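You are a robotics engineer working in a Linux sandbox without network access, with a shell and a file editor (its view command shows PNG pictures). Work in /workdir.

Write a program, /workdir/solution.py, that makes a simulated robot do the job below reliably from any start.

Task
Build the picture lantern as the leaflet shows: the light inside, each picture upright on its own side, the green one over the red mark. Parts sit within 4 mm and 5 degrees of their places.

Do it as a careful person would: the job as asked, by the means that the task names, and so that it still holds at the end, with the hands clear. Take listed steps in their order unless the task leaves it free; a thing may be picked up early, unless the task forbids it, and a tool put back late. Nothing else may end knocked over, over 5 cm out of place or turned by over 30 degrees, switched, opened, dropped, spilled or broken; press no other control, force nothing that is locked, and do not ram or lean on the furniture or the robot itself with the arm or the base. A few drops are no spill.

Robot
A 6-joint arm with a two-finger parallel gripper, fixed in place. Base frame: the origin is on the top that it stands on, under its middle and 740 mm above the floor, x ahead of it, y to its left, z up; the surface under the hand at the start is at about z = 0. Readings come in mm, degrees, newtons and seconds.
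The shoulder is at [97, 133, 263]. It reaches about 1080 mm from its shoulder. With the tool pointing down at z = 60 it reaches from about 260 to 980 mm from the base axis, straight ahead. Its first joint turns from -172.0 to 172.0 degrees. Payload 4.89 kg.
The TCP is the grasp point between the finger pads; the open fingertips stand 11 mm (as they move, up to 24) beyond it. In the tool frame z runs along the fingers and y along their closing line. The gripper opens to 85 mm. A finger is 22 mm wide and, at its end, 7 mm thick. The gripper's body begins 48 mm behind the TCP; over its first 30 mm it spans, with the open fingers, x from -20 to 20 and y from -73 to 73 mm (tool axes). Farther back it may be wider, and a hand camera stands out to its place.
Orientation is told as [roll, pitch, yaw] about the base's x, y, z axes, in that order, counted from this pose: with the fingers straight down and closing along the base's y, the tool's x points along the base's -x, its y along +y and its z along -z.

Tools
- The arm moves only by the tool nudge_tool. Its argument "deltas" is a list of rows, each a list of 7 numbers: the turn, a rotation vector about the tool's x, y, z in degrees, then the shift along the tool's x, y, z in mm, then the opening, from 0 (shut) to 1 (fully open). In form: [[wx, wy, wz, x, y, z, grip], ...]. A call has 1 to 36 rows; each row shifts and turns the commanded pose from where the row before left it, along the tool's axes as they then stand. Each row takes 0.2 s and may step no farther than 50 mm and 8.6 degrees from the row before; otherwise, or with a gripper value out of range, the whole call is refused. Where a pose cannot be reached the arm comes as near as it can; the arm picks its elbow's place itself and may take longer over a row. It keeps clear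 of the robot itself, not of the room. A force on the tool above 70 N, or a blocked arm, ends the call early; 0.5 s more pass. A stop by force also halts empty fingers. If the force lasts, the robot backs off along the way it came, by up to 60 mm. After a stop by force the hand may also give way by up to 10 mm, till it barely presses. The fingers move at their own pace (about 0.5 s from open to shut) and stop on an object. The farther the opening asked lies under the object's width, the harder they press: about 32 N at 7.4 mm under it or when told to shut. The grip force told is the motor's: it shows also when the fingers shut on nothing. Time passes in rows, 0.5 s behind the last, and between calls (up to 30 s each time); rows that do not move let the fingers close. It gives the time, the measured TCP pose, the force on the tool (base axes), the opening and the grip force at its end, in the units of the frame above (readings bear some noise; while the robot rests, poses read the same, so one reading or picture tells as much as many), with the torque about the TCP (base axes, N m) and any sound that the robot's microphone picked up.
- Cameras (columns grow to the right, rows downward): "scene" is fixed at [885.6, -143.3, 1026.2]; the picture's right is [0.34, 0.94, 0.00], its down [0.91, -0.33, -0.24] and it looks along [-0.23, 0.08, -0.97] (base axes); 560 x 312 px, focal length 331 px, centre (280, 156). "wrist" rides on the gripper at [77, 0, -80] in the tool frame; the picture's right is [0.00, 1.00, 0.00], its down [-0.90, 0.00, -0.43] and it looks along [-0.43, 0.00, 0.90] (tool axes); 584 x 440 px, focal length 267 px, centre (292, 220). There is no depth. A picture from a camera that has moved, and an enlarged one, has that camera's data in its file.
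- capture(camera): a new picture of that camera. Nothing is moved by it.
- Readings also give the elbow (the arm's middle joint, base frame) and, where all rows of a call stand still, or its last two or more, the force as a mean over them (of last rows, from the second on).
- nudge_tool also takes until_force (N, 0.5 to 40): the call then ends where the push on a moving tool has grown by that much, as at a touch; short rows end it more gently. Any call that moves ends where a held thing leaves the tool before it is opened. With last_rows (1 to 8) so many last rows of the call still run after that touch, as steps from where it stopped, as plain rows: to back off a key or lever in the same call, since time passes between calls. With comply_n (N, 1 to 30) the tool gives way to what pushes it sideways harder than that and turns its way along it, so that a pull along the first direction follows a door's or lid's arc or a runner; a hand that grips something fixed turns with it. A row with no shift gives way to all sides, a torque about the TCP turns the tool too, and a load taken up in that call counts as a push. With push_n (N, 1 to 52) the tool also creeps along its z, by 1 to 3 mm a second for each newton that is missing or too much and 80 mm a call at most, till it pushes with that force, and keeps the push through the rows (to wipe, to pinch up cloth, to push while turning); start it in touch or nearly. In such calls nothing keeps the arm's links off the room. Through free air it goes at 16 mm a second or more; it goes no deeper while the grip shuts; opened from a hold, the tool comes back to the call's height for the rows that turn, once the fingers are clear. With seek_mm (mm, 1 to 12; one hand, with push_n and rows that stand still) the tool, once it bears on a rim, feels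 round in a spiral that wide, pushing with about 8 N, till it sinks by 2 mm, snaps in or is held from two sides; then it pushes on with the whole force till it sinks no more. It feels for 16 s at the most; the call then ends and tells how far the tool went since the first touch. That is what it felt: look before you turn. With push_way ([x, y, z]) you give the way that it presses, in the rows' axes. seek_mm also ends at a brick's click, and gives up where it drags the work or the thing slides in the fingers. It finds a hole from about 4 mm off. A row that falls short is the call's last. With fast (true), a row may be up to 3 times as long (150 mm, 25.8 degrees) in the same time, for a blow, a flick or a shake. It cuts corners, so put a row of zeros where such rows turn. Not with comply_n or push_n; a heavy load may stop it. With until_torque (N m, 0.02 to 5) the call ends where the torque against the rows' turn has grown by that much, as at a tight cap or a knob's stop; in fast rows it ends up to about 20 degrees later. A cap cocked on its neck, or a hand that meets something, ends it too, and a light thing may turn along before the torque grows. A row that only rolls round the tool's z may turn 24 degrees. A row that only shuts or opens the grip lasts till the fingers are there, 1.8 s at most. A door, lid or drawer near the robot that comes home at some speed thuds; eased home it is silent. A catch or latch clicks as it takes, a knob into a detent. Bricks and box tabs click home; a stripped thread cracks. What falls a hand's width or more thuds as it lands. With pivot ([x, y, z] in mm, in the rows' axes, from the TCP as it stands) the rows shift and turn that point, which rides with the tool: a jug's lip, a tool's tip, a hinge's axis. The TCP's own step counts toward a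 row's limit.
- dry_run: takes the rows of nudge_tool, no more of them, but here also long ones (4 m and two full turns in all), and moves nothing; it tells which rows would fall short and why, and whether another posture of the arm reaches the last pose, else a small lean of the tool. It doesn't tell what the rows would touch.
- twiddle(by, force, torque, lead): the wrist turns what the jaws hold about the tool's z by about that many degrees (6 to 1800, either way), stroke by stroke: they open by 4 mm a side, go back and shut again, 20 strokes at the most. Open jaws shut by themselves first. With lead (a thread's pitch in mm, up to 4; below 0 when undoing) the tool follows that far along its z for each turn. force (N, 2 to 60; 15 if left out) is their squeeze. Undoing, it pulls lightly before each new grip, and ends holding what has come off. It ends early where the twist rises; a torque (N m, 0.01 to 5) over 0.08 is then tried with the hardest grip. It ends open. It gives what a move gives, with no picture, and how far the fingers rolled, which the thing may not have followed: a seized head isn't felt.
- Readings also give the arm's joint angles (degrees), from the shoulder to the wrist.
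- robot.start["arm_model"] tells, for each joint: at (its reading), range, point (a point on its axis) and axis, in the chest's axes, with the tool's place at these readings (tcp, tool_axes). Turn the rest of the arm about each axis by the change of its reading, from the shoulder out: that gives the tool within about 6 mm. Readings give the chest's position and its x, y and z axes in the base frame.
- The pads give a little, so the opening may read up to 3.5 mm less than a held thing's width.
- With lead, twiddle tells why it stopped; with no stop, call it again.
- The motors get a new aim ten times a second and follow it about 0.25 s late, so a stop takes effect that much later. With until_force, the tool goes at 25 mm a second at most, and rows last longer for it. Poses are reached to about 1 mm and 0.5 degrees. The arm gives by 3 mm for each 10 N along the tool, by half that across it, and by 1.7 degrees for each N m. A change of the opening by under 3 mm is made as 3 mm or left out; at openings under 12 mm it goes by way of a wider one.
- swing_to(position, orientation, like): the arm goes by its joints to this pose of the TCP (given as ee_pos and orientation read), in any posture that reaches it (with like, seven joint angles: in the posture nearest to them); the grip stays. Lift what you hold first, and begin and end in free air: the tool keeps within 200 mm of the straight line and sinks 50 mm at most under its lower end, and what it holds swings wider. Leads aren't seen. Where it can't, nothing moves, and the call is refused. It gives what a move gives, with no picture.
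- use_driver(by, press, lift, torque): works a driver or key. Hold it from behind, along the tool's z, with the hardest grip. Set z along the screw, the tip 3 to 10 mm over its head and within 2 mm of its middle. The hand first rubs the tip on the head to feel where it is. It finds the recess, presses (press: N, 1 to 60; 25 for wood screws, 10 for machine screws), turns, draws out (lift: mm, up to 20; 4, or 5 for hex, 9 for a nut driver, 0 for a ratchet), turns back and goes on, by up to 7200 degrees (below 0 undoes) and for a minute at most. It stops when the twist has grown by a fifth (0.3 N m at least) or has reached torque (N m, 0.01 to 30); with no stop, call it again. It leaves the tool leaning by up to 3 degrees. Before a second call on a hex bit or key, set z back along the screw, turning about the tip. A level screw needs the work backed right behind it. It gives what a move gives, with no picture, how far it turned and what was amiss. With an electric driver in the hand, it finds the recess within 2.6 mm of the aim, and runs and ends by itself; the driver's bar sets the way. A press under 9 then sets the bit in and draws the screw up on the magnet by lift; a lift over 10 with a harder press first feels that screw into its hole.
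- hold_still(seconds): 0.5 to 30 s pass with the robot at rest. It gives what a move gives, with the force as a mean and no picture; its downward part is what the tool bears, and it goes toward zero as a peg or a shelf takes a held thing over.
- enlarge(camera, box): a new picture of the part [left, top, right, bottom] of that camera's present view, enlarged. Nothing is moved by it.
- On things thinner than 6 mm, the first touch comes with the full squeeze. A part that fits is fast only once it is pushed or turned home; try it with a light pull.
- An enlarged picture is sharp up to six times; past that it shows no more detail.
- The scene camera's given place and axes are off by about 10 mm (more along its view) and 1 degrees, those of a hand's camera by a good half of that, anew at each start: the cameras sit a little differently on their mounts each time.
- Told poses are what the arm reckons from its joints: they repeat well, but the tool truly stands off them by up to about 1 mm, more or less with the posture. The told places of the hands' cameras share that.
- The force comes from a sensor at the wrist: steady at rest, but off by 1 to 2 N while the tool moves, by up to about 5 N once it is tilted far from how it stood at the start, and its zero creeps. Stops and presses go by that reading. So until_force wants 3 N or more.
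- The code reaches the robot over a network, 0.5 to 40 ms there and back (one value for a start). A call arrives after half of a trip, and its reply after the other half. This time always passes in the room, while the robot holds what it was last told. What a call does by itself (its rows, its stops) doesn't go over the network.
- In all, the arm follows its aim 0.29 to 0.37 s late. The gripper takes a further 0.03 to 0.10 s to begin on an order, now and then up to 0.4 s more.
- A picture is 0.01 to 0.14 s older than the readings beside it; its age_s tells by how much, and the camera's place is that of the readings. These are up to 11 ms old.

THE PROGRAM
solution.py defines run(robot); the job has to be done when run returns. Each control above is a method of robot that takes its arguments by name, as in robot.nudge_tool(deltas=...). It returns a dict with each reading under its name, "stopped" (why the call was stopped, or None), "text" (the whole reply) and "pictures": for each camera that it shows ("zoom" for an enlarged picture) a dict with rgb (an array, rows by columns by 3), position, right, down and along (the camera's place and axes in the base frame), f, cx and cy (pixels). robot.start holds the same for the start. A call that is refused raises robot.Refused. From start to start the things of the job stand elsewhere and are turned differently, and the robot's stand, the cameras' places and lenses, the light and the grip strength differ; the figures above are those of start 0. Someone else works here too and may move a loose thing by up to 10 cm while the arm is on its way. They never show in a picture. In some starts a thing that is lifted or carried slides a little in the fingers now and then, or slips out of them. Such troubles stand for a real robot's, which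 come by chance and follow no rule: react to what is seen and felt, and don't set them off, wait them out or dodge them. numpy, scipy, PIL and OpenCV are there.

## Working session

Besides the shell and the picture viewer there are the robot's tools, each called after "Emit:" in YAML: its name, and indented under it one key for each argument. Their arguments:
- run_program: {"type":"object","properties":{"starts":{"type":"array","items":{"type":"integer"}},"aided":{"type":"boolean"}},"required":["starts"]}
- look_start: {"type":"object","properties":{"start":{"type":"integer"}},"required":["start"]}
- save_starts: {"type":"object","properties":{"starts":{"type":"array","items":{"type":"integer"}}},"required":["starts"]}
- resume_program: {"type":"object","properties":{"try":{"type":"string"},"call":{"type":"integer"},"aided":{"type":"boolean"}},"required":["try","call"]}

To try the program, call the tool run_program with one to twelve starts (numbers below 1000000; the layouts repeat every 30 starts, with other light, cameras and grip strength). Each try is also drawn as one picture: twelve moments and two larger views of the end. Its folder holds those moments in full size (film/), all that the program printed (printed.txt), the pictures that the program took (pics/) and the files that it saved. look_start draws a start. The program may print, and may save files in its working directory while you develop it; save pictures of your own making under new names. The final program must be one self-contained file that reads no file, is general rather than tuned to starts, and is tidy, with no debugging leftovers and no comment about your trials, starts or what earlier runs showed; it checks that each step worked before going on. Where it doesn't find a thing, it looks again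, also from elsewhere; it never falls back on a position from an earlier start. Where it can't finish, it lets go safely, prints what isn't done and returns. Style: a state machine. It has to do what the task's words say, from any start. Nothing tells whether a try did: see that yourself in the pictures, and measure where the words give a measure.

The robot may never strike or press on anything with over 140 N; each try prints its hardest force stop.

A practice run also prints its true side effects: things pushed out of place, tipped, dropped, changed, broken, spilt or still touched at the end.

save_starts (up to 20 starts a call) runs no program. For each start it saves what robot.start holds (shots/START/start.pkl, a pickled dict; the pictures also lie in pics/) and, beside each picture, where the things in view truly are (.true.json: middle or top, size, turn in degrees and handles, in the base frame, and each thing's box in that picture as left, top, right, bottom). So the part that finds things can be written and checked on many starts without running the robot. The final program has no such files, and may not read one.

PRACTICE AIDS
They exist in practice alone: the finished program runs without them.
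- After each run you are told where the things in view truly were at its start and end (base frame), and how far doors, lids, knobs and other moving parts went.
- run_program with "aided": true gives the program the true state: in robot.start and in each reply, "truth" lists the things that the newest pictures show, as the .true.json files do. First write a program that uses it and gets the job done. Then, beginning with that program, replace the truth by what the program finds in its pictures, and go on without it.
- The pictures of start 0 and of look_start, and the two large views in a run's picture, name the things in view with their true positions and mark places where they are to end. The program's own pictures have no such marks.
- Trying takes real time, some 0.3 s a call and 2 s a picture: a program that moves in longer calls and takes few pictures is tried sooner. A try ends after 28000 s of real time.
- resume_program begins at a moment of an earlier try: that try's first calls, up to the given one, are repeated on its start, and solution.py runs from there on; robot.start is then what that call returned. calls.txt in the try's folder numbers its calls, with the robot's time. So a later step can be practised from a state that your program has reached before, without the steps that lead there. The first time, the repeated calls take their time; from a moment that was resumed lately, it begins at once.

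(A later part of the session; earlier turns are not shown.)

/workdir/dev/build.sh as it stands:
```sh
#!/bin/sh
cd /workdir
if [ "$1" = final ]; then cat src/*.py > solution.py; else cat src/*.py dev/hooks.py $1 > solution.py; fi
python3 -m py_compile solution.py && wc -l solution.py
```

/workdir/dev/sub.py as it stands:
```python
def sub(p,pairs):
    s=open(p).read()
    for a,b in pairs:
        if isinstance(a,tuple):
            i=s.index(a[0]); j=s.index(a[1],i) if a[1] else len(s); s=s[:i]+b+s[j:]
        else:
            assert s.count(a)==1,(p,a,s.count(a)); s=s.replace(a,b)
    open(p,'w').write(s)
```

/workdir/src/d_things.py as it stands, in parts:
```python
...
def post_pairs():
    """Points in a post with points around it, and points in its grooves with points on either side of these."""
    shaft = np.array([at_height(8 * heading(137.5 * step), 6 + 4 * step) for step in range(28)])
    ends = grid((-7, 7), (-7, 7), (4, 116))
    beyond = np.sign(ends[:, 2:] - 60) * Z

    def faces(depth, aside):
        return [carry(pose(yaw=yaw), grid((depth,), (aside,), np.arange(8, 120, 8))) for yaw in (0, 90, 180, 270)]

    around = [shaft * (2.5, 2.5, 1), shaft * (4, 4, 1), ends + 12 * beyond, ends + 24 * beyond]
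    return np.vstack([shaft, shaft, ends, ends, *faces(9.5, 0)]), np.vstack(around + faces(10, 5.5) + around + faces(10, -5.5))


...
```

```bash
cd /workdir && sed -n 300,560p src/f_task.py; cat dev/hooks.py dev/force.py
```

```text
        if len(views) < 2:
            raise Trouble('the camera does not get there')
        return views

    def locate(self, around, reach, rise, *guesses):
        """The best Match for the lost part within reach of a point and up to rise above it, however it lies."""
        part, views = self.part, self.views_of(around, reach)
        middle, spread = pose(part.shape.middle), np.array([4, 4, 4, 4, 4, 30 if part.kind is POSTS else 4])

        def refined(guess):
            match = fit([(view, part.showing(guess)) for view in views], guess, spread, 5, pivot=guess @ middle)
            score = standing_out(views, part.shape, match.frame[None])[0]
            return replace(match, merit=match.merit + score, support=match.support * (score > 0.15))

        guesses += (part.origin, self.scene.base.frame @ part.seat, *hunt(views, part.shape, around, reach, rise))
        match = best(map(refined, guesses))
        for jolts in np.random.default_rng(0).normal(size=(3, 12, 6)) * spread * 0.6:
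            match = best([match, *map(refined, match.frame @ middle @ screws(jolts) @ inverse(middle))])
        return match

    # ---- one part after another

    def setbacks(self, part):
        return sum(self.troubles[state, part] for state in (State.SEARCH, State.APPROACH, State.GRASP))

    def choose(self):
        """Turns to the next part. One that can't be got at waits until the others of its kind are out of the way."""
        left = [part for part in self.scene.parts if part.bearer is not self.scene.base]
        if not left:
            return State.RETURN_LEAFLET
        part = min((part for part in left if part.kind is left[0].kind), key=lambda part: self.setbacks(part) // 4)
        if part is not self.part:
            self.part, self.failed = part, []
        known = part.bearer is self.scene.tray or (part.local is not None and not self.setbacks(part))
        return State.APPROACH if known else State.SEARCH

    def approach(self):
        """Brings the open hand right over the part, looking again after each move."""
        part, arm = self.part, self.arm
        self.grip = self.plan.grasp(part, self.failed)
        if self.grip is None:
            raise Trouble('there is no way to take it')
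        arm.asked_opening = self.grip.opening
        arm.move(*self.plan.route(self.plan.hover(part.frame @ self.grip.local)))
        up = way_out(arm.aim)
        for _ in range(3):
            if not self.sight():
                return State.SEARCH
            self.goal = part.frame @ self.grip.local
            way = arm.place - place_of(self.goal)
            if length(np.cross(way, up)) > 8 or length(unscrew(inverse(arm.pose) @ self.goal)[3:]) > 6:
                return State.APPROACH
            if way @ up < 100:
                return State.GRASP
            if arm.steer(shifted(self.goal, up * 60), 8, speed=50):
                self.failed.append(self.grip)
                raise Trouble('the hand met something on its way down')
        raise Trouble('the hand did not get over it')

    def sight(self):
        """Measures the part from above; tells whether it was found."""
        part, scene = self.part, self.scene
        if part.bearer is scene.tray:
            before = part.frame
            view = self.eye.look(np.vstack([part.solid, scene.tray.solid]), 10)
            if not self.track(scene.tray, view):
                return False
            if length(place_of(part.frame) - place_of(before)) > 10:
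                return True
            sights = [(scene.around(view, part), part.showing(part.frame))]
            match = best(fit(sights, part.frame @ pose(roll=lean), (1.5, 1.5, 0.3, 1, 0.5, 1), 2)
                         for lean in (span(5, 1.7) if part.kind is PICTURES else (0,)))
        else:
            sights = [(scene.around(self.eye.look(part.solid, 25), part), part.showing(part.frame))]
            spread = (3, 3, 1, 0.5, 0.5, 2) if part.shape.lies else (5, 5, 3, 0, 0, 3 * (part.kind is ROOFS))
            match = best(fit(sights, part.frame, spread, error, pivot=pose(carry(part.frame, part.shape.middle)))
                         for error in (2, 7))
        if match.holds(0.5 if part.kind is POSTS else 0.62, 0.2):
            part.put(match.frame, part.bearer)
            part.searches = 0
            return True
        return False

    def grasp(self):
        part, arm, grip = self.part, self.arm, self.grip
        up = way_out(self.goal)
        self.failed.append(grip)
        arm.move(shifted(self.goal, up * (up @ (arm.place - place_of(self.goal)))), speed=50)
        if arm.steer(shifted(self.goal, up * 12), 6, speed=25):
            raise Trouble('the fingers met something')
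        if grip.grounded:
            self.feel_for_ground(up)
        elif arm.steer(self.goal, 6):
            raise Trouble('the fingers met something')
        arm.set_opening(0)
        if not self.holding():
            raise Trouble('it is not between the fingers')
        self.failed.pop()
        part.origin = part.frame
        part.put(part.frame, arm)
        part.local = self.taken = self.centred(part.local)
        arm.shift(Z * 25, speed=40)
        return State.CARRY

    def feel_for_ground(self, up):
        """Takes the fingertips down to what the part lies on, and back by as much as they advance in shutting."""
        arm, grip = self.arm, self.grip
        arm.steer(shifted(self.goal, -5 * up), 4, speed=6)
        if (arm.place - place_of(self.goal)) @ up > 3:
            raise Trouble('the fingers met something')
        arm.shift(-arm.aim[:3, 2] * (fingertip_reach(grip.width) - fingertip_reach(grip.opening)), speed=20)

    def centred(self, local):
        """The part's pose in the hand once the fingers have centred it and, if it has flat sides, squared it."""
        if self.part.shape.lies:
            face = local[:3, np.abs(local[1, :3]).argmax()]
            local = screw(np.r_[0, 0, 0, np.degrees(np.cross(face * np.sign(face[1]), Y))]) @ local
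        return shifted(local, -Y * carry(local, Z * self.grip.local[2, 3])[1])

    def holding(self):
        return self.arm.asked_opening == 0 and max(1, self.grip.width - 4) < self.arm.opening < self.grip.width + 4

    def carry(self):
        """Takes the part to the base, and measures both."""
        part, arm, base = self.part, self.arm, self.scene.base
        seat = self.plan.seat(part, self.grip)
        if seat is None:
            return State.LAY_DOWN
        tool = base.frame @ seat @ inverse(part.local)
        over = hand_pose(place_of(tool), arm.angles(tool)[0])
        height = self.plan.clear_height(tool, over)
        slant = -4 if self.grip.makeshift else part.kind.slant
        over = self.eye.lined_up(lifted(over, height), carry(base.frame, Z * 26), slant)
        arm.travel(arm.drawn_in(over), height, speed=150)
        before = base.frame
        if not self.track(base, self.eye.look(base.solid, 15)):
            raise Trouble('the base is not in sight')
        if length(place_of(base.frame) - place_of(before)) > 10:
            return State.CARRY
        self.measure_held()
        self.goal = base.frame @ seat @ inverse(part.local)
        self.stop = self.plan.stop(part, self.grip, self.goal)
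        return State.SEAT

    def measure_held(self):
        """Finds how the part hangs in the fingers. It may have slid, and turned if it has struck something."""
        part, arm = self.part, self.arm
        if not self.holding():
            raise Trouble('it has left the fingers')
        sights = [(self.eye.look(np.vstack([part.solid, part.solid - 25 * Z]), 6), part.shape)]
        spread = (2, 0.5, 2, 1.5, 3, 1.5) if self.grip.makeshift else part.kind.give
        struck = self.troubles[State.SEAT, part] > 0
        slides = (0,) if struck and self.grip.width < 10 else np.arange(0, 30, 4)
        turns = span(9, 3) if struck or part.kind is ROOFS else (0,)
        axle = Z if part.kind is ROOFS else Y

        def tried(slide, turn):
            guess = screw(np.r_[0, 0, 0, turn * axle]) @ part.local @ pose(-slide * part.origin[2, :3])
            match = fit(sights, arm.pose @ guess, spread, 3, pivot=arm.pose)
            return replace(match, merit=match.merit - 0.04 * (slide > 0) - 0.004 * abs(turn))

        match = best(itertools.starmap(tried, itertools.product(slides, turns)))
        if match.holds(0.6, 0.1):
            part.put(match.frame, arm)

    def seat(self):
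        """Feels the part down into its seat; after a miss it aims a little to one side."""
        part, arm = self.part, self.arm
        aside = unit(np.cross(self.goal[:3, 1], Z)), self.goal[:3, 1], Z
        goal = shifted(self.goal, SEAT_AIMS[self.troubles[State.SEAT, part] % len(SEAT_AIMS)] @ aside)
        seat, entry = self.scene.base.frame @ part.seat, part.kind.entry
        foot = place_of(inverse(self.goal) @ seat)
        slid = length(place_of(part.local) - place_of(self.taken))
        arm.move(lifted(goal, arm.place[2]), speed=100)
        for height, speed in ((entry + 16, 50), (entry + 6, 20), (entry - 4, 10)):
            if arm.steer(shifted(goal, Z * height), 6, speed, foot):
                break
        else:
            arm.feel(-Z * (entry - 4 - (self.stop or -6 - slid)), 9, speed=15)
        short = (carry(arm.pose, foot) - carry(goal, foot))[2]
        most = max(self.stop + 3.5, min(self.stop + 25, entry - 4) - slid)
        if not (self.holding() and -3.5 - slid < short < most):
            raise Trouble('it stopped %.0f mm over its seat' % short)
        part.put(seat)
        self.let_go()
        return State.CHECK

    def let_go(self):
        self.arm.set_opening(self.grip.opening)
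        self.arm.shift(way_out(self.arm.aim) * 35, speed=50)
        self.arm.rise(self.plan.clear_height())

    def check(self):
        if self.seen_in_place():
            return State.CHOOSE
        print('CHECK (%s): it may not be in its place' % self.part.name)
        return State.SEARCH

    def seen_in_place(self):
        """Looks whether the part sits in its place, and notes it if so."""
        part, base = self.part, self.scene.base
        seat = base.frame @ part.seat
        for tool in self.plan.over_seat(part):
            self.arm.move(*self.plan.route(tool))
            view = self.eye.look(np.vstack([carry(seat, part.shape.bulk), base.solid]), 10)
            match = fit([(view, part.showing(seat))], seat, (2, 2, 2, 1, 1, 1), 3)
            if match.holds(0.5, 0.2) and self.scene.sits(part, match.frame):
                part.put(seat, base)
                return True
        return False

    def lay_down(self):
        """Lays a part that can't be seated as it is held on the bare table, to take it anew."""
        self.set_down(*self.plan.resting_place(self.part, self.grip, self.bare_spots))
        return State.APPROACH

    def set_down(self, frame, goal):
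        """Lowers the tool to the goal and lets go, which leaves the part at this pose."""
        part, arm = self.part, self.arm
        arm.move(*self.plan.route(lifted(goal, self.plan.clear_height(goal))), speed=150)
        if not arm.steer(shifted(goal, Z * 15), 6, speed=50):
            arm.steer(shifted(goal, -Z * 5), 4, speed=8)
        if not self.holding() or arm.place[2] > goal[2, 3] + 20:
            raise Trouble('it did not get down')
        part.put(shifted(frame, at_height(arm.place - place_of(goal), 0)))
        self.let_go()

    def recover(self):
        """Gets the hand clear after a trouble, and goes on with what it holds or without."""
        part, arm = self.part, self.arm
        if part.bearer is arm and self.holding():
            arm.rise(self.plan.clear_height(), speed=50)
            return State.CARRY
        if part.bearer is arm:
            self.forget()
        if self.grip and arm.asked_opening == 0:
            arm.set_opening(self.grip.opening)
        arm.rise(self.plan.clear_height(), speed=50)
        return State.CHOOSE

    def give_up(self):
        """Puts back what the hand holds, and gets the hand clear."""
        part, arm = self.part, self.arm
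        if part and part.bearer is arm and self.holding() and self.troubles[State.GIVE_UP, part] < 2:
            self.set_down(part.origin, part.origin @ inverse(part.local))
        arm.rise(self.plan.clear_height(), speed=50)
        return State.RETURN_LEAFLET


def run(robot):
    Builder(robot).run()


# ================= development hooks (not part of the final file) =================
import pickle, zlib, time as _time
_LOG=dict(views=[],fits=[],calls=[]); _NOW=dict(state='',part='',b=None,truth=None); _OUT=open('trace.txt','w')
np.set_printoptions(precision=1,suppress=True,linewidth=200)
def _say(*a): print(*a,file=_OUT,flush=True)
_View_init=View.__init__
def _vi(self,picture,mount=np.eye(4)):
    _View_init(self,picture,mount); self.id=len(_LOG['views']); b=_NOW['b']
    _LOG['views'].append(dict(pic=picture,mount=mount,state=_NOW['state'],part=_NOW['part'],truth=_NOW['truth'],
        tool=b.arm.pose if b else None,opening=b.arm.opening if b else None,doubt=b.eye.doubt if b else None,
        world={t.name:(t.frame,getattr(t.bearer,'name','hand' if t.bearer else None)) for t in (b.scene.known() if b else []) if t.local is not None}))
View.__init__=_vi
_fit=fit
def _forced(r): return ['post %d'%r.integers(1,5)]+['%s picture'%c for c in r.permutation(list(SIDES))[:2]]+[['light'],['roof'],['roof']][r.integers(3)]
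def _name(shape): return next((n for n,v in globals().items() if isinstance(v,Shape) and v.bulk is shape.bulk),'?')
_QUIET=[0]; _ALL=[]; _DROP=[]; _RNG=None; _FORCE=0; _RESUME=None; _UNTIL=True
def _line(m):
    f=m.info; piv=f['pivot'] if f['pivot'] is not None else f['guess']
    _say('    fit v%d %s seen %.2f sup %.2f mer %.2f d'%(f['view'],f['shape'],m.seen,m.support,m.merit),unscrew(inverse(piv)@m.frame@inverse(f['guess'])@piv),'at',place_of(m.frame),'yaw %.1f tilt %.1f'%(yaw_of(m.frame),tilt_of(m.frame)))
    _LOG['fits'].append(f)
def fit(sights,guess,spread,error,pivot=None):
    m=_fit(sights,guess,spread,error,pivot); view,shape=sights[0]
    m.info=dict(view=view.id,shape=_name(shape),guess=guess,spread=spread,error=error,low=shape.corners[:,2].min(),pivot=pivot,frame=m.frame,seen=m.seen,support=m.support,
        free=zlib.compress(np.packbits(view.free).tobytes()),
        sights=[(v.id,zlib.compress(np.packbits(v.free).tobytes()),dict(vars(sh))) for v,sh in sights])
    _ALL.append(m.info); del _ALL[:-200]
    if not _QUIET[0] and pivot is None: _line(m)
    return m
_best=best
def best(matches):
    _QUIET[0]+=1; ms=list(matches); _QUIET[0]-=1
    m=_best(ms)
    if not hasattr(m,'info'): m.info=next(x for x in _ALL[::-1] if x['frame'] is m.frame)
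    if not _QUIET[0] and hasattr(m,'info'): _line(m); _say('      merits',' '.join('%.2f'%x.merit for x in ms[:16]))
    return m
class _Spy:
    def __init__(s,r): s.r=r; s.start=r.start; s.Refused=r.Refused; s.n=0
    def __getattr__(s,name):
        f=getattr(s.r,name)
        def g(**k):
            b=_NOW['b']; forced=False
            if name=='nudge_tool' and _NOW['state']=='CARRY' and len(k['deltas'])>12 and b.part.name in _DROP and not b.grip.makeshift:
                _DROP.remove(b.part.name); n=min(int(_RNG.integers(7,17)),len(k['deltas'])-3); forced=True
                rows=[list(x) for x in k['deltas'][:n+3]]
                for x in rows[n-3:]: x[6]=max(12.5,b.grip.width+4)/85
                k=dict(deltas=rows)
            r=f(**k); s.n+=1
            if forced: r=dict(r,stopped='forced drop'); b.arm.asked_opening=b.grip.opening
            if 'truth' in r and name in('capture','enlarge'): _NOW['truth']=r['truth']
            if name=='nudge_tool':
                extra=[l for l in r['text'].split('\n') if any(w in l for w in ('heard','leant','reach','left the','slid','slip'))]
                _say('  #%d'%s.n,len(k['deltas']),'rows',k.get('until_force',''),np.array(r['ee_pos']),np.array(r['orientation']),'F',np.array(r['force']),'op',r['opening'],'t %.0f'%r['clock'],(r['stopped'] or '')[:150],' | '.join(extra)[:200])
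            if name=='dry_run' and 'every row' not in r['text']: _say('  dry:',r['text'][:200].replace('\n',' '))
            return r
        return g
def _wrap(st):
    f=getattr(Builder,st.name.lower())
    def g(self):
        _NOW['state']=st.name; _NOW['part']=self.part.name if self.part else ''
        _say(st.name,_NOW['part'],'call',self.robot.n)
        if st.name in ('SEARCH','RECOVER','APPROACH','CARRY','LAY_DOWN'): _LOG.setdefault('snaps',{}).setdefault(self.robot.n,(st.name,_snap(self)))
        try:
            r=f(self)
        except Exception as e:
            _say('  !!',repr(e)); raise
        if st.name=='CALIBRATE': _say('  mount',unscrew(self.eye.mount),'zero',self.arm.zero,'seat',place_of(self.eye.seat))
        if st.name=='CARRY' and self.part.bearer is self.arm: _say('  in hand',place_of(self.part.local),'tilt %.1f'%(180-tilt_of(self.part.local)))
        if st.name=='APPROACH' and self.grip and self.grip.makeshift: _say('  grip',place_of(self.grip.local),'slant in part %.0f'%slant_of(self.grip.local),'slant %.0f twist %.0f'%(slant_of(self.arm.aim),self.arm.twist(self.arm.aim)))
        if st.name=='SEARCH' and self.part.local is not None: _say('  found',carry(self.part.frame,self.part.shape.middle),'axis',self.part.frame[:3,2].round(2).tolist(),'spots',len(self.bare_spots),'truth',[t['centre'] for t in _NOW['truth'] or [] if length(t['centre']-carry(self.part.frame,self.part.shape.middle))<25])
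        return r
    setattr(Builder,st.name.lower(),g)
for _st in State:
    if hasattr(Builder,_st.name.lower()): _wrap(_st)
def _snap(b):
    w={t.name:(t.local,getattr(t.bearer,'name','hand' if t.bearer else None),getattr(t,'origin',None),getattr(t,'lost_at',None)) for t in [b.scene.leaflet,b.scene.base,b.scene.tray]+b.scene.parts}
    return dict(zero=b.arm.zero,world=w,mount=b.eye.mount,seat=b.eye.seat,shift=b.leaflet_shift.copy(),part=b.part.name,grip=b.grip and b.grip in b.part.kind.grasps and vars(b.grip),taken=b.taken,spots=b.bare_spots,asked=b.arm.asked_opening,start={k:b.robot.start[k] for k in('arm_model','chest position')})
def _restore(b,s):
    ts={t.name:t for t in [b.scene.leaflet,b.scene.base,b.scene.tray]+b.scene.parts}; ts['hand']=b.arm
    for n,(l,br,o,*la) in s['world'].items(): ts[n].local,ts[n].bearer,ts[n].origin,ts[n].lost_at=l,ts.get(br),o,la[0] if la else s['lost_at']
    b.eye.mount,b.eye.seat,b.eye.doubt,b.leaflet_shift,b.part=s['mount'],s['seat'],1.0,s['shift'],ts[s['part']]
    b.grip=min(b.part.kind.grasps,key=lambda g:np.abs(g.local-s['grip']['local']).sum()) if s['grip'] else None
    b.arm.shift_zero(s.get('zero',np.zeros(3)))
    b.taken,b.bare_spots,b.arm.asked_opening=s['taken'],s['spots'],s['asked']
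def run(robot):
    global _RNG
    _RNG=np.random.default_rng(_FORCE+int(abs(sum(robot.start['ee_pos']))*10)+int(robot.start.get('pictures',{}).get('wrist',dict(rgb=np.zeros(1)))['rgb'].sum()))
    if _FORCE: _DROP.extend(_forced(_RNG))
    if _RESUME:
        import base64
        call,(state,snap)=pickle.loads(base64.b64decode(_RESUME)); spy=_Spy(robot); spy.n=call
        spy.start=dict(robot.start,**snap['start']); spy.start['pictures']=robot.capture(camera='wrist')['pictures']; spy.n+=1; spy.start['stopped']=None
        b=Builder(spy); _restore(b,snap); _NOW['b']=b; first=[State[state]]
        b.find_leaflet=lambda: first[0]
        if _UNTIL:
            ch=b.choose
            b.choose=lambda: State.DONE if b.part.bearer is b.scene.base else ch()
    else:
        b=Builder(_Spy(robot)); _NOW['b']=b
    if _FORCE:
        at=b.after_trouble
        b.after_trouble=lambda st,tr: (at(st,tr),State.GIVE_UP)[1] if b.troubles[st,b.part]>=5 and st in (State.SEARCH,State.APPROACH,State.LAY_DOWN) else at(st,tr)
    t=_time.time()
    try: b.run()
    finally:
        for v in _LOG['views']:
            v['pic']=dict(v['pic']); v['pic']['rgb']=cv2.imencode('.png',v['pic']['rgb'])[1]
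        pickle.dump(_LOG,open('log.pkl','wb'))
        print('calls',b.robot.n,'pictures',len(_LOG['views']),'real s',round(_time.time()-t))
_FORCE=2
```

```bash
cd /workdir && cat > /tmp/e.py <<'EOF'
exec(open('dev/sub.py').read())
sub('src/d_things.py',[("""    return np.vstack([shaft, shaft, ends, ends, *faces(9.5, 0)]), np.vstack(around + faces(10, 5.5) + around + faces(10, -5.5))
""","""    inner = [shaft, shaft, ends, ends] + faces(9.5, 0)
    return np.vstack(inner), np.vstack(around + faces(10, 5.5) + around + faces(10, -5.5))
""")])
EOF
python3 /tmp/e.py && dev/build.sh dev/force.py && awk 'length>120' src/*.py; cat dev/summ.py; cat dev/stats.py; df -h /workdir | tail -1
```

```text
1808 solution.py
# summ.py RUNPREFIX : compact story of each recovery
import sys,glob,re
for d in sorted(glob.glob('/workdir/runs/%s*'%sys.argv[1])):
    out=[];on=False
    for l in open(d+'/trace.txt'):
        m=re.match(r'([A-Z_]+) (.*) call (\d+)',l)
        if m:
            st,part,call=m.groups()
            if st=='SEARCH' and not on: on=True; out.append('\n   %s#%s'%(part,call))
            if on and st not in('RECOVER','CHOOSE'): out.append({'SEARCH':'S','APPROACH':'A','GRASP':'G','CARRY':'C','SEAT':'T','CHECK':'K','LAY_DOWN':'L'}.get(st,st))
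            if on and st=='CHOOSE' and out[-1]=='K': on=False
            if st in('GIVE_UP',): on=False
        elif on and l.startswith('  !!'): out.append('!')
        elif on and l.startswith('  found'): out.append(re.sub(r' +',' ',l.split('spots')[0][8:]).replace('axis ','').strip())
    print(d[-7:],re.sub(r'(A ){4,}','A… ',re.sub(r'(C ! ){3,}','C!… ',' '.join(out))))
import sys,glob,re,collections,numpy as np
D=collections.defaultdict(list)
for pre in sys.argv[1:]:
  for d in sorted(glob.glob('/workdir/runs/%s*'%pre)):
    for l in open(d+'/trace.txt'):
        m=re.match(r'([A-Z_]+) (\w*).* call (\d+)',l)
        if m: st,part=m.group(1),m.group(2); part='pic' if part in('blue','orange','yellow','green') else part
        m=re.match(r' +fit v(\d+) (\S+) seen (\S+) sup (\S+)',l)
        if m and st in('APPROACH','CARRY','CHECK'): D[st,part,m.group(2)].append((float(m.group(4)),float(m.group(3)),d[-11:].replace('_start',':')+':'+m.group(1)))
for k,v in sorted(D.items()):
    v.sort(); print(*k,len(v),'sup',np.percentile([x[0] for x in v],[5,50]).round(2),'seen min %.2f'%min(x[1] for x in v),[(x[0],x[2]) for x in v[:3]])
/dev/vda        252G  4.9G   77G   6% /
```

Emit:
run_program:
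  starts: [82,83,84,85,86,87,88,89,90,91]
  aided: true

```text
start 82: the program ran to its end; ended at 909 s after 517 calls; force stops 0; side effects: none; picture: runs/020_start82/film.png
truly, at the start (base frame, mm): lantern base middle [517.0, -71.0, 17.0], turned 38.0 degrees; puck light middle [420.0, -254.0, 17.0], turned -34.0 degrees; lantern roof middle [296.0, -318.0, 34.0], turned 58.0 degrees; grooved post middle [651.0, 135.0, 64.0], turned 43.0 degrees; picture panel middle [784.0, 228.0, 49.0], turned 43.0 degrees; grooved post middle [693.0, 174.0, 64.0], turned 43.0 degrees; picture panel middle [847.0, 160.0, 49.0], turned 43.0 degrees; grooved post middle [712.0, 69.0, 64.0], turned 43.0 degrees; picture panel middle [753.0, 261.0, 49.0], turned 43.0 degrees; grooved post middle [755.0, 108.0, 64.0], turned 43.0 degrees; picture panel middle [814.0, 196.0, 49.0], turned 43.0 degrees; leaflet middle [371.0, 171.0, 133.0], turned 33.0 degrees; lantern panel tray middle [751.0, 167.0, 11.0], turned 43.0 degrees
truly, at the end (base frame, mm): lantern base middle [517.0, -71.0, 17.0], turned 38.0 degrees; puck light middle [516.0, -71.0, 39.0], turned 49.0 degrees; lantern roof middle [369.0, -283.0, 37.0], turned 53.0 degrees; grooved post middle [509.0, -135.0, 66.0], turned 128.0 degrees; picture panel middle [489.0, -33.0, 88.0], turned 38.0 degrees; grooved post middle [581.0, -79.0, 66.0], turned -52.0 degrees; picture panel middle [481.0, -100.0, 71.0], turned -52.0 degrees; grooved post middle [452.0, -63.0, 66.0], turned -142.0 degrees; picture panel middle [519.0, -59.0, 53.0], turned 170.0 degrees; grooved post middle [525.0, -6.0, 66.0], turned 38.0 degrees; picture panel middle [546.0, -108.0, 71.0], turned 38.0 degrees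; leaflet middle [367.0, 177.0, 133.0], turned 32.0 degrees; label printer lid middle [137.0, 542.0, 279.0], turned to -0.0 degrees (shut 0.0, open 92.0); label printer middle [110.0, 566.0, 195.0], turned -135.0 degrees
truly, parts that move: label printer lid turns from 0 (shut) to 92 (open) degrees: -0 at the start, -0 to -0 on the way, -0 at the end
CARRY (post 2): a move ended early (forced drop)
CARRY (blue picture): a move ended early (forced drop)
SEARCH (blue picture): it was not found
SEARCH (blue picture): it was not found
SEARCH (blue picture): it was not found
APPROACH (blue picture): there is no way to take it
CARRY (yellow picture): a move ended early (forced drop)
CARRY (roof): a move ended early (forced drop)
CARRY (roof): the base is not in sight
CARRY (roof): the base is not in sight
CARRY (roof): the base is not in sight
CARRY (roof): the base is not in sight
CARRY (roof): the base is not in sight
CARRY (roof): the base is not in sight
CARRY (roof): the base is not in sight
Not done: roof.
calls 517 pictures 134 real s 1017

start 83: the program ran to its end; ended at 299 s after 184 calls; force stops 0; side effects: none; picture: runs/020_start83/film.png
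truly, at the start (base frame, mm): lantern base middle [570.0, 168.0, 17.0], turned 63.0 degrees; puck light middle [407.0, 146.0, 13.0], turned -154.0 degrees; lantern roof middle [385.0, -48.0, 34.0], turned 58.0 degrees; grooved post middle [649.0, 340.0, 64.0], turned 42.0 degrees; picture panel middle [783.0, 431.0, 49.0], turned 42.0 degrees; grooved post middle [692.0, 379.0, 64.0], turned 42.0 degrees; picture panel middle [845.0, 363.0, 49.0], turned 42.0 degrees; grooved post middle [709.0, 273.0, 64.0], turned 42.0 degrees; picture panel middle [752.0, 465.0, 49.0], turned 42.0 degrees; grooved post middle [752.0, 312.0, 64.0], turned 42.0 degrees; picture panel middle [813.0, 399.0, 49.0], turned 42.0 degrees; leaflet middle [319.0, 336.0, 133.0], turned 34.0 degrees; lantern panel tray middle [749.0, 371.0, 11.0], turned 42.0 degrees; lantern roof tray middle [336.0, -81.0, 5.0], turned 53.0 degrees
truly, at the end (base frame, mm): lantern base middle [570.0, 168.0, 17.0], turned 63.0 degrees; puck light middle [143.0, 26.0, 13.0], turned -23.0 degrees; lantern roof middle [385.0, -48.0, 34.0], turned 58.0 degrees; grooved post middle [649.0, 340.0, 64.0], turned 42.0 degrees; picture panel middle [783.0, 431.0, 49.0], turned 42.0 degrees; grooved post middle [692.0, 379.0, 64.0], turned 42.0 degrees; picture panel middle [845.0, 363.0, 49.0], turned 42.0 degrees; grooved post middle [709.0, 273.0, 64.0], turned 42.0 degrees; picture panel middle [752.0, 465.0, 49.0], turned 42.0 degrees; grooved post middle [752.0, 312.0, 64.0], turned 42.0 degrees; picture panel middle [813.0, 399.0, 49.0], turned 42.0 degrees; leaflet middle [313.0, 342.0, 133.0], turned 33.0 degrees; label printer middle [110.0, 778.0, 195.0], turned -135.0 degrees
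CARRY (light): a move ended early (forced drop)
SEARCH (light): it was not found
SEARCH (light): it was not found
SEARCH (light): the camera does not get there
SEARCH (light): it was not found
SEARCH (light): it was not found
SEARCH (light): it was not found
Not done: light, post 1, post 2, post 3, post 4, blue picture, orange picture, yellow picture, green picture, roof.
calls 184 pictures 58 real s 327

start 84: the program ran to its end; ended at 830 s after 446 calls; force stops 0; side effects: none; picture: runs/020_start84/film.png
truly, at the start (base frame, mm): lantern base middle [518.0, 2.0, 17.0], turned 51.0 degrees; puck light middle [635.0, -111.0, 13.0], turned -150.0 degrees; lantern roof middle [279.0, -247.0, 34.0], turned 24.0 degrees; grooved post middle [608.0, 156.0, 64.0], turned 45.0 degrees; picture panel middle [738.0, 253.0, 49.0], turned 45.0 degrees; grooved post middle [649.0, 197.0, 64.0], turned 45.0 degrees; picture panel middle [803.0, 188.0, 49.0], turned 45.0 degrees; grooved post middle [672.0, 92.0, 64.0], turned 45.0 degrees; picture panel middle [706.0, 286.0, 49.0], turned 45.0 degrees; grooved post middle [713.0, 133.0, 64.0], turned 45.0 degrees; picture panel middle [769.0, 222.0, 49.0], turned 45.0 degrees; leaflet middle [327.0, 216.0, 133.0], turned 40.0 degrees; label printer middle [74.0, 601.0, 195.0], turned -135.0 degrees; ink pad middle [332.0, 743.0, 128.0], turned -135.0 degrees
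truly, at the end (base frame, mm): lantern base middle [518.0, 2.0, 17.0], turned 51.0 degrees; lantern roof middle [518.0, 2.0, 148.0], turned 52.0 degrees; picture panel middle [483.0, 31.0, 71.0], turned -128.0 degrees; grooved post middle [455.0, -5.0, 66.0], turned -39.0 degrees; grooved post middle [511.0, 66.0, 66.0], turned 141.0 degrees; label printer lid middle [101.0, 577.0, 279.0], turned to -0.0 degrees (shut 0.0, open 92.0); leaflet middle [319.0, 225.0, 133.0], turned 39.0 degrees; label printer middle [74.0, 601.0, 195.0], turned -135.0 degrees
truly, parts that move: label printer lid turns from 0 (shut) to 92 (open) degrees: -0 at the start, -0 to -0 on the way, -0 at the end
CARRY (post 1): a move ended early (stopped in row 17: the held thing left the tool; the commanded pose is now the measured one)
CARRY (post 3): a move ended early (forced drop)
CARRY (orange picture): a move ended early (forced drop)
CARRY (yellow picture): a move ended early (forced drop)
GRASP (roof): a move ended early (stopped in row 5: the held thing left the tool; the commanded pose is now the measured one)
The lantern is built.
calls 446 pictures 101 real s 969

start 85: the program ran to its end; ended at 789 s after 420 calls; force stops 0; side effects: none; picture: runs/020_start85/film.png
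truly, at the start (base frame, mm): lantern base middle [558.0, 60.0, 17.0], turned 18.0 degrees; puck light middle [515.0, -95.0, 13.0], turned -159.0 degrees; lantern roof middle [309.0, -224.0, 34.0], turned 44.0 degrees; grooved post middle [643.0, 191.0, 64.0], turned 45.0 degrees; picture panel middle [774.0, 288.0, 49.0], turned 45.0 degrees; grooved post middle [684.0, 232.0, 64.0], turned 45.0 degrees; picture panel middle [839.0, 223.0, 49.0], turned 45.0 degrees; grooved post middle [707.0, 127.0, 64.0], turned 45.0 degrees; picture panel middle [741.0, 321.0, 49.0], turned 45.0 degrees; grooved post middle [748.0, 168.0, 64.0], turned 45.0 degrees; picture panel middle [805.0, 257.0, 49.0], turned 45.0 degrees; leaflet middle [371.0, 225.0, 133.0], turned 48.0 degrees; lantern panel tray middle [742.0, 226.0, 11.0], turned 45.0 degrees
truly, at the end (base frame, mm): lantern base middle [558.0, 60.0, 17.0], turned 18.0 degrees; lantern roof middle [559.0, 61.0, 148.0], turned 108.0 degrees; grooved post middle [529.0, 3.0, 66.0], turned -72.0 degrees; picture panel middle [544.0, 103.0, 71.0], turned -161.0 degrees; picture panel middle [516.0, 46.0, 71.0], turned -72.0 degrees; grooved post middle [502.0, 89.0, 66.0], turned -162.0 degrees; grooved post middle [587.0, 117.0, 66.0], turned 18.0 degrees; leaflet middle [367.0, 228.0, 133.0], turned 47.0 degrees
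CARRY (light): a move ended early (forced drop)
CARRY (post 1): a move ended early (forced drop)
CARRY (yellow picture): a move ended early (forced drop)
CARRY (green picture): a move ended early (forced drop)
The lantern is built.
calls 420 pictures 91 real s 948

start 86: the program ran to its end; ended at 857 s after 491 calls; force stops 0; side effects: none; picture: runs/020_start86/film.png
truly, at the start (base frame, mm): lantern base middle [561.0, 151.0, 17.0], turned 35.0 degrees; puck light middle [496.0, 0.0, 13.0], turned -66.0 degrees; lantern roof middle [338.0, -134.0, 34.0], turned 38.0 degrees; grooved post middle [684.0, 312.0, 64.0], turned 41.0 degrees; picture panel middle [821.0, 399.0, 49.0], turned 41.0 degrees; grooved post middle [728.0, 349.0, 64.0], turned 41.0 degrees; picture panel middle [881.0, 329.0, 49.0], turned 41.0 degrees; grooved post middle [743.0, 243.0, 64.0], turned 41.0 degrees; picture panel middle [791.0, 434.0, 49.0], turned 41.0 degrees; grooved post middle [787.0, 281.0, 64.0], turned 41.0 degrees; picture panel middle [850.0, 365.0, 49.0], turned 41.0 degrees; lantern roof tray middle [373.0, -106.0, 5.0], turned 38.0 degrees
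truly, at the end (base frame, mm): lantern base middle [561.0, 151.0, 17.0], turned 35.0 degrees; lantern roof middle [561.0, 151.0, 148.0], turned 125.0 degrees; grooved post middle [550.0, 88.0, 66.0], turned -55.0 degrees; picture panel middle [536.0, 187.0, 71.0], turned -145.0 degrees; grooved post middle [499.0, 162.0, 66.0], turned 125.0 degrees; grooved post middle [572.0, 213.0, 66.0], turned 35.0 degrees; label printer lid middle [172.0, 719.0, 279.0], turned to -0.0 degrees (shut 0.0, open 92.0); leaflet middle [372.0, 329.0, 133.0], turned 42.0 degrees; label printer middle [145.0, 742.0, 195.0], turned -135.0 degrees
truly, parts that move: label printer lid turns from 0 (shut) to 92 (open) degrees: -0 at the start, -0 to -0 on the way, -0 at the end
FIND_LEAFLET: the leaflet was not found
FIND_LEAFLET: the leaflet was not found
CARRY (post 1): a move ended early (forced drop)
CARRY (blue picture): a move ended early (forced drop)
CARRY (green picture): a move ended early (forced drop)
GRASP (green picture): it is not between the fingers
GRASP (green picture): it is not between the fingers
CARRY (roof): a move ended early (forced drop)
The lantern is built.
calls 491 pictures 117 real s 1000

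start 87: the program ran to its end; ended at 338 s after 193 calls; force stops 0; side effects: none; picture: runs/020_start87/film.png
truly, at the start (base frame, mm): lantern base middle [589.0, 15.0, 17.0], turned 66.0 degrees; puck light middle [666.0, -171.0, 13.0], turned -74.0 degrees; lantern roof middle [397.0, -156.0, 34.0], turned 133.0 degrees; grooved post middle [687.0, 163.0, 64.0], turned 43.0 degrees; picture panel middle [820.0, 257.0, 49.0], turned 43.0 degrees; grooved post middle [729.0, 203.0, 64.0], turned 43.0 degrees; picture panel middle [883.0, 190.0, 49.0], turned 43.0 degrees; grooved post middle [749.0, 98.0, 64.0], turned 43.0 degrees; picture panel middle [788.0, 291.0, 49.0], turned 43.0 degrees; grooved post middle [791.0, 138.0, 64.0], turned 43.0 degrees; picture panel middle [850.0, 225.0, 49.0], turned 43.0 degrees; leaflet middle [386.0, 182.0, 133.0], turned 42.0 degrees; lantern panel tray middle [787.0, 196.0, 11.0], turned 43.0 degrees
truly, at the end (base frame, mm): lantern base middle [589.0, 15.0, 17.0], turned 66.0 degrees; puck light middle [584.0, 11.0, 39.0], turned -31.0 degrees; lantern roof middle [397.0, -156.0, 34.0], turned 133.0 degrees; grooved post middle [687.0, 163.0, 64.0], turned 43.0 degrees; picture panel middle [820.0, 257.0, 49.0], turned 43.0 degrees; grooved post middle [729.0, 203.0, 64.0], turned 43.0 degrees; picture panel middle [883.0, 190.0, 49.0], turned 43.0 degrees; grooved post middle [749.0, 98.0, 64.0], turned 43.0 degrees; picture panel middle [788.0, 291.0, 49.0], turned 43.0 degrees; grooved post middle [791.0, 138.0, 64.0], turned 43.0 degrees; picture panel middle [850.0, 225.0, 49.0], turned 43.0 degrees; label printer lid middle [172.0, 577.0, 279.0], turned to -0.0 degrees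 (shut 0.0, open 92.0); leaflet middle [383.0, 186.0, 133.0], turned 41.0 degrees; label printer middle [145.0, 601.0, 195.0], turned -135.0 degrees
truly, parts that move: label printer lid turns from 0 (shut) to 92 (open) degrees: -0 at the start, -0 to -0 on the way, -0 at the end
CARRY (light): a move ended early (forced drop)
CHECK (light): it may not be in its place
SEAT (light): it stopped 9 mm over its seat
SEAT (light): it stopped 9 mm over its seat
SEAT (light): it stopped 9 mm over its seat
SEAT (light): it stopped 9 mm over its seat
SEAT (light): it stopped 9 mm over its seat
SEAT (light): it stopped 9 mm over its seat
SEAT (light): it stopped 9 mm over its seat
SEAT (light): it stopped 9 mm over its seat
Not done: light, post 1, post 2, post 3, post 4, blue picture, orange picture, yellow picture, green picture, roof.
calls 193 pictures 49 real s 406

start 88: the program ran to its end; ended at 861 s after 466 calls; force stops 0; side effects: none; picture: runs/020_start88/film.png
truly, at the start (base frame, mm): lantern base middle [613.0, -47.0, 17.0], turned 33.0 degrees; puck light middle [445.0, -28.0, 13.0], turned 146.0 degrees; lantern roof middle [339.0, -249.0, 34.0], turned 44.0 degrees; grooved post middle [698.0, 178.0, 64.0], turned 44.0 degrees; picture panel middle [831.0, 272.0, 49.0], turned 44.0 degrees; grooved post middle [740.0, 218.0, 64.0], turned 44.0 degrees; picture panel middle [894.0, 206.0, 49.0], turned 44.0 degrees; grooved post middle [760.0, 113.0, 64.0], turned 44.0 degrees; picture panel middle [799.0, 306.0, 49.0], turned 44.0 degrees; grooved post middle [802.0, 153.0, 64.0], turned 44.0 degrees; picture panel middle [861.0, 241.0, 49.0], turned 44.0 degrees; leaflet middle [398.0, 167.0, 133.0], turned 44.0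 degrees; lantern panel tray middle [798.0, 211.0, 11.0], turned 44.0 degrees
truly, at the end (base frame, mm): lantern base middle [613.0, -47.0, 17.0], turned 33.0 degrees; lantern roof middle [613.0, -47.0, 148.0], turned 33.0 degrees; grooved post middle [599.0, -109.0, 66.0], turned -58.0 degrees; picture panel middle [589.0, -9.0, 71.0], turned -148.0 degrees; grooved post middle [675.0, -60.0, 66.0], turned -57.0 degrees; grooved post middle [550.0, -33.0, 66.0], turned -147.0 degrees; picture panel middle [652.0, -23.0, 71.0], turned 123.0 degrees; grooved post middle [627.0, 16.0, 66.0], turned 33.0 degrees; leaflet middle [393.0, 171.0, 133.0], turned 43.0 degrees; label printer lid middle [172.0, 577.0, 279.0], turned to -0.0 degrees (shut 0.0, open 92.0); label printer middle [145.0, 601.0, 195.0], turned -135.0 degrees
truly, parts that move: label printer lid turns from 0 (shut) to 92 (open) degrees: -0 at the start, -0 to -0 on the way, -0 at the end
CARRY (post 1): a move ended early (forced drop)
CARRY (post 3): a move ended early (stopped in row 6: the held thing left the tool; the commanded pose is now the measured one)
CARRY (blue picture): a move ended early (forced drop)
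CARRY (orange picture): a move ended early (forced drop)
CARRY (orange picture): a move ended early (stopped in row 7: the held thing left the tool; the commanded pose is now the measured one)
CARRY (roof): a move ended early (forced drop)
The lantern is built.
calls 466 pictures 105 real s 972

start 89: the program ran to its end; ended at 7 s after 8 calls; force stops 0; side effects: none; picture: runs/020_start89/film.png
truly, at the start (base frame, mm): lantern base middle [499.0, 89.0, 17.0], turned 55.0 degrees; puck light middle [424.0, -53.0, 13.0], turned -151.0 degrees; lantern roof middle [286.0, -250.0, 34.0], turned -115.0 degrees; grooved post middle [627.0, 236.0, 64.0], turned 52.0 degrees; picture panel middle [744.0, 349.0, 49.0], turned 52.0 degrees; grooved post middle [662.0, 282.0, 64.0], turned 52.0 degrees; picture panel middle [816.0, 292.0, 49.0], turned 52.0 degrees; grooved post middle [698.0, 180.0, 64.0], turned 52.0 degrees; picture panel middle [708.0, 377.0, 49.0], turned 52.0 degrees; grooved post middle [733.0, 226.0, 64.0], turned 52.0 degrees; picture panel middle [779.0, 322.0, 49.0], turned 52.0 degrees; leaflet middle [292.0, 256.0, 133.0], turned 50.0 degrees
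truly, at the end (base frame, mm): lantern base middle [499.0, 89.0, 17.0], turned 55.0 degrees; puck light middle [424.0, -53.0, 13.0], turned -151.0 degrees; lantern roof middle [286.0, -250.0, 34.0], turned -115.0 degrees; grooved post middle [627.0, 236.0, 64.0], turned 52.0 degrees; picture panel middle [744.0, 349.0, 49.0], turned 52.0 degrees; grooved post middle [662.0, 282.0, 64.0], turned 52.0 degrees; picture panel middle [816.0, 292.0, 49.0], turned 52.0 degrees; grooved post middle [698.0, 180.0, 64.0], turned 52.0 degrees; picture panel middle [708.0, 377.0, 49.0], turned 52.0 degrees; grooved post middle [733.0, 226.0, 64.0], turned 52.0 degrees; picture panel middle [779.0, 322.0, 49.0], turned 52.0 degrees; leaflet middle [292.0, 256.0, 133.0], turned 50.0 degrees
FIND_LEAFLET: a move ended early (out of reach)
FIND_LEAFLET: a move ended early (out of reach)
FIND_LEAFLET: a move ended early (out of reach)
FIND_LEAFLET: a move ended early (out of reach)
Not done: light, post 1, post 2, post 3, post 4, blue picture, orange picture, yellow picture, green picture, roof.
calls 8 pictures 5 real s 10

start 90: the program ran to its end; ended at 1543 s after 669 calls; force stops 0; side effects: none; picture: runs/020_start90/film.png
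truly, at the start (base frame, mm): lantern base middle [600.0, -44.0, 17.0], turned 39.0 degrees; puck light middle [696.0, -160.0, 13.0], turned -117.0 degrees; lantern roof middle [309.0, -262.0, 34.0], turned 37.0 degrees; grooved post middle [679.0, 156.0, 64.0], turned 45.0 degrees; picture panel middle [809.0, 253.0, 49.0], turned 45.0 degrees; grooved post middle [720.0, 197.0, 64.0], turned 45.0 degrees; picture panel middle [874.0, 188.0, 49.0], turned 45.0 degrees; grooved post middle [742.0, 92.0, 64.0], turned 45.0 degrees; picture panel middle [776.0, 286.0, 49.0], turned 45.0 degrees; grooved post middle [783.0, 133.0, 64.0], turned 45.0 degrees; picture panel middle [840.0, 222.0, 49.0], turned 45.0 degrees; leaflet middle [394.0, 178.0, 133.0], turned 40.0 degrees; lantern panel tray middle [778.0, 191.0, 11.0], turned 45.0 degrees
truly, at the end (base frame, mm): lantern base middle [600.0, -44.0, 17.0], turned 39.0 degrees; puck light middle [600.0, -44.0, 39.0], turned -103.0 degrees; lantern roof middle [309.0, -262.0, 34.0], turned 37.0 degrees; grooved post middle [593.0, -107.0, 66.0], turned -51.0 degrees; picture panel middle [810.0, 252.0, 49.0], turned 45.0 degrees; grooved post middle [663.0, -50.0, 66.0], turned -51.0 degrees; picture panel middle [875.0, 187.0, 49.0], turned 45.0 degrees; grooved post middle [537.0, -37.0, 66.0], turned -141.0 degrees; picture panel middle [777.0, 285.0, 49.0], turned 45.0 degrees; grooved post middle [775.0, 127.0, 82.0], turned 50.0 degrees; picture panel middle [841.0, 221.0, 49.0], turned 45.0 degrees; leaflet middle [392.0, 181.0, 133.0], turned 41.0 degrees
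CARRY (post 3): a move ended early (forced drop)
SEARCH (post 3): it was not found
SEARCH (post 3): it was not found
SEARCH (post 3): it was not found
SEARCH (post 3): it was not found
SEARCH (post 3): it was not found
SEARCH (post 3): it was not found
Not done: post 3, blue picture, orange picture, yellow picture, green picture, roof.
calls 669 pictures 212 real s 1865

start 91: the program ran to its end; ended at 683 s after 389 calls; force stops 0; side effects: none; picture: runs/020_start91/film.png
truly, at the start (base frame, mm): lantern base middle [589.0, 12.0, 17.0], turned 34.0 degrees; puck light middle [689.0, -153.0, 13.0], turned -67.0 degrees; lantern roof middle [321.0, -252.0, 34.0], turned 38.0 degrees; grooved post middle [691.0, 164.0, 64.0], turned 45.0 degrees; picture panel middle [821.0, 262.0, 49.0], turned 45.0 degrees; grooved post middle [732.0, 205.0, 64.0], turned 45.0 degrees; picture panel middle [886.0, 197.0, 49.0], turned 45.0 degrees; grooved post middle [755.0, 101.0, 64.0], turned 45.0 degrees; picture panel middle [788.0, 295.0, 49.0], turned 45.0 degrees; grooved post middle [796.0, 142.0, 64.0], turned 45.0 degrees; picture panel middle [852.0, 231.0, 49.0], turned 45.0 degrees; lantern roof tray middle [356.0, -224.0, 5.0], turned 38.0 degrees; leaflet middle [374.0, 149.0, 133.0], turned 50.0 degrees
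truly, at the end (base frame, mm): lantern base middle [589.0, 12.0, 17.0], turned 34.0 degrees; lantern roof middle [588.0, 12.0, 148.0], turned 34.0 degrees; grooved post middle [577.0, -51.0, 66.0], turned -56.0 degrees; picture panel middle [564.0, 50.0, 71.0], turned -145.0 degrees; grooved post middle [651.0, 0.0, 66.0], turned -56.0 degrees; grooved post middle [526.0, 23.0, 66.0], turned -145.0 degrees; grooved post middle [601.0, 74.0, 66.0], turned 34.0 degrees; picture panel middle [614.0, -25.0, 71.0], turned 34.0 degrees; leaflet middle [366.0, 154.0, 133.0], turned 49.0 degrees
CARRY (post 2): a move ended early (forced drop)
SEAT (post 2): it stopped 15 mm over its seat
CARRY (orange picture): a move ended early (forced drop)
CARRY (yellow picture): a move ended early (forced drop)
CARRY (roof): a move ended early (forced drop)
The lantern is built.
calls 389 pictures 87 real s 792
```

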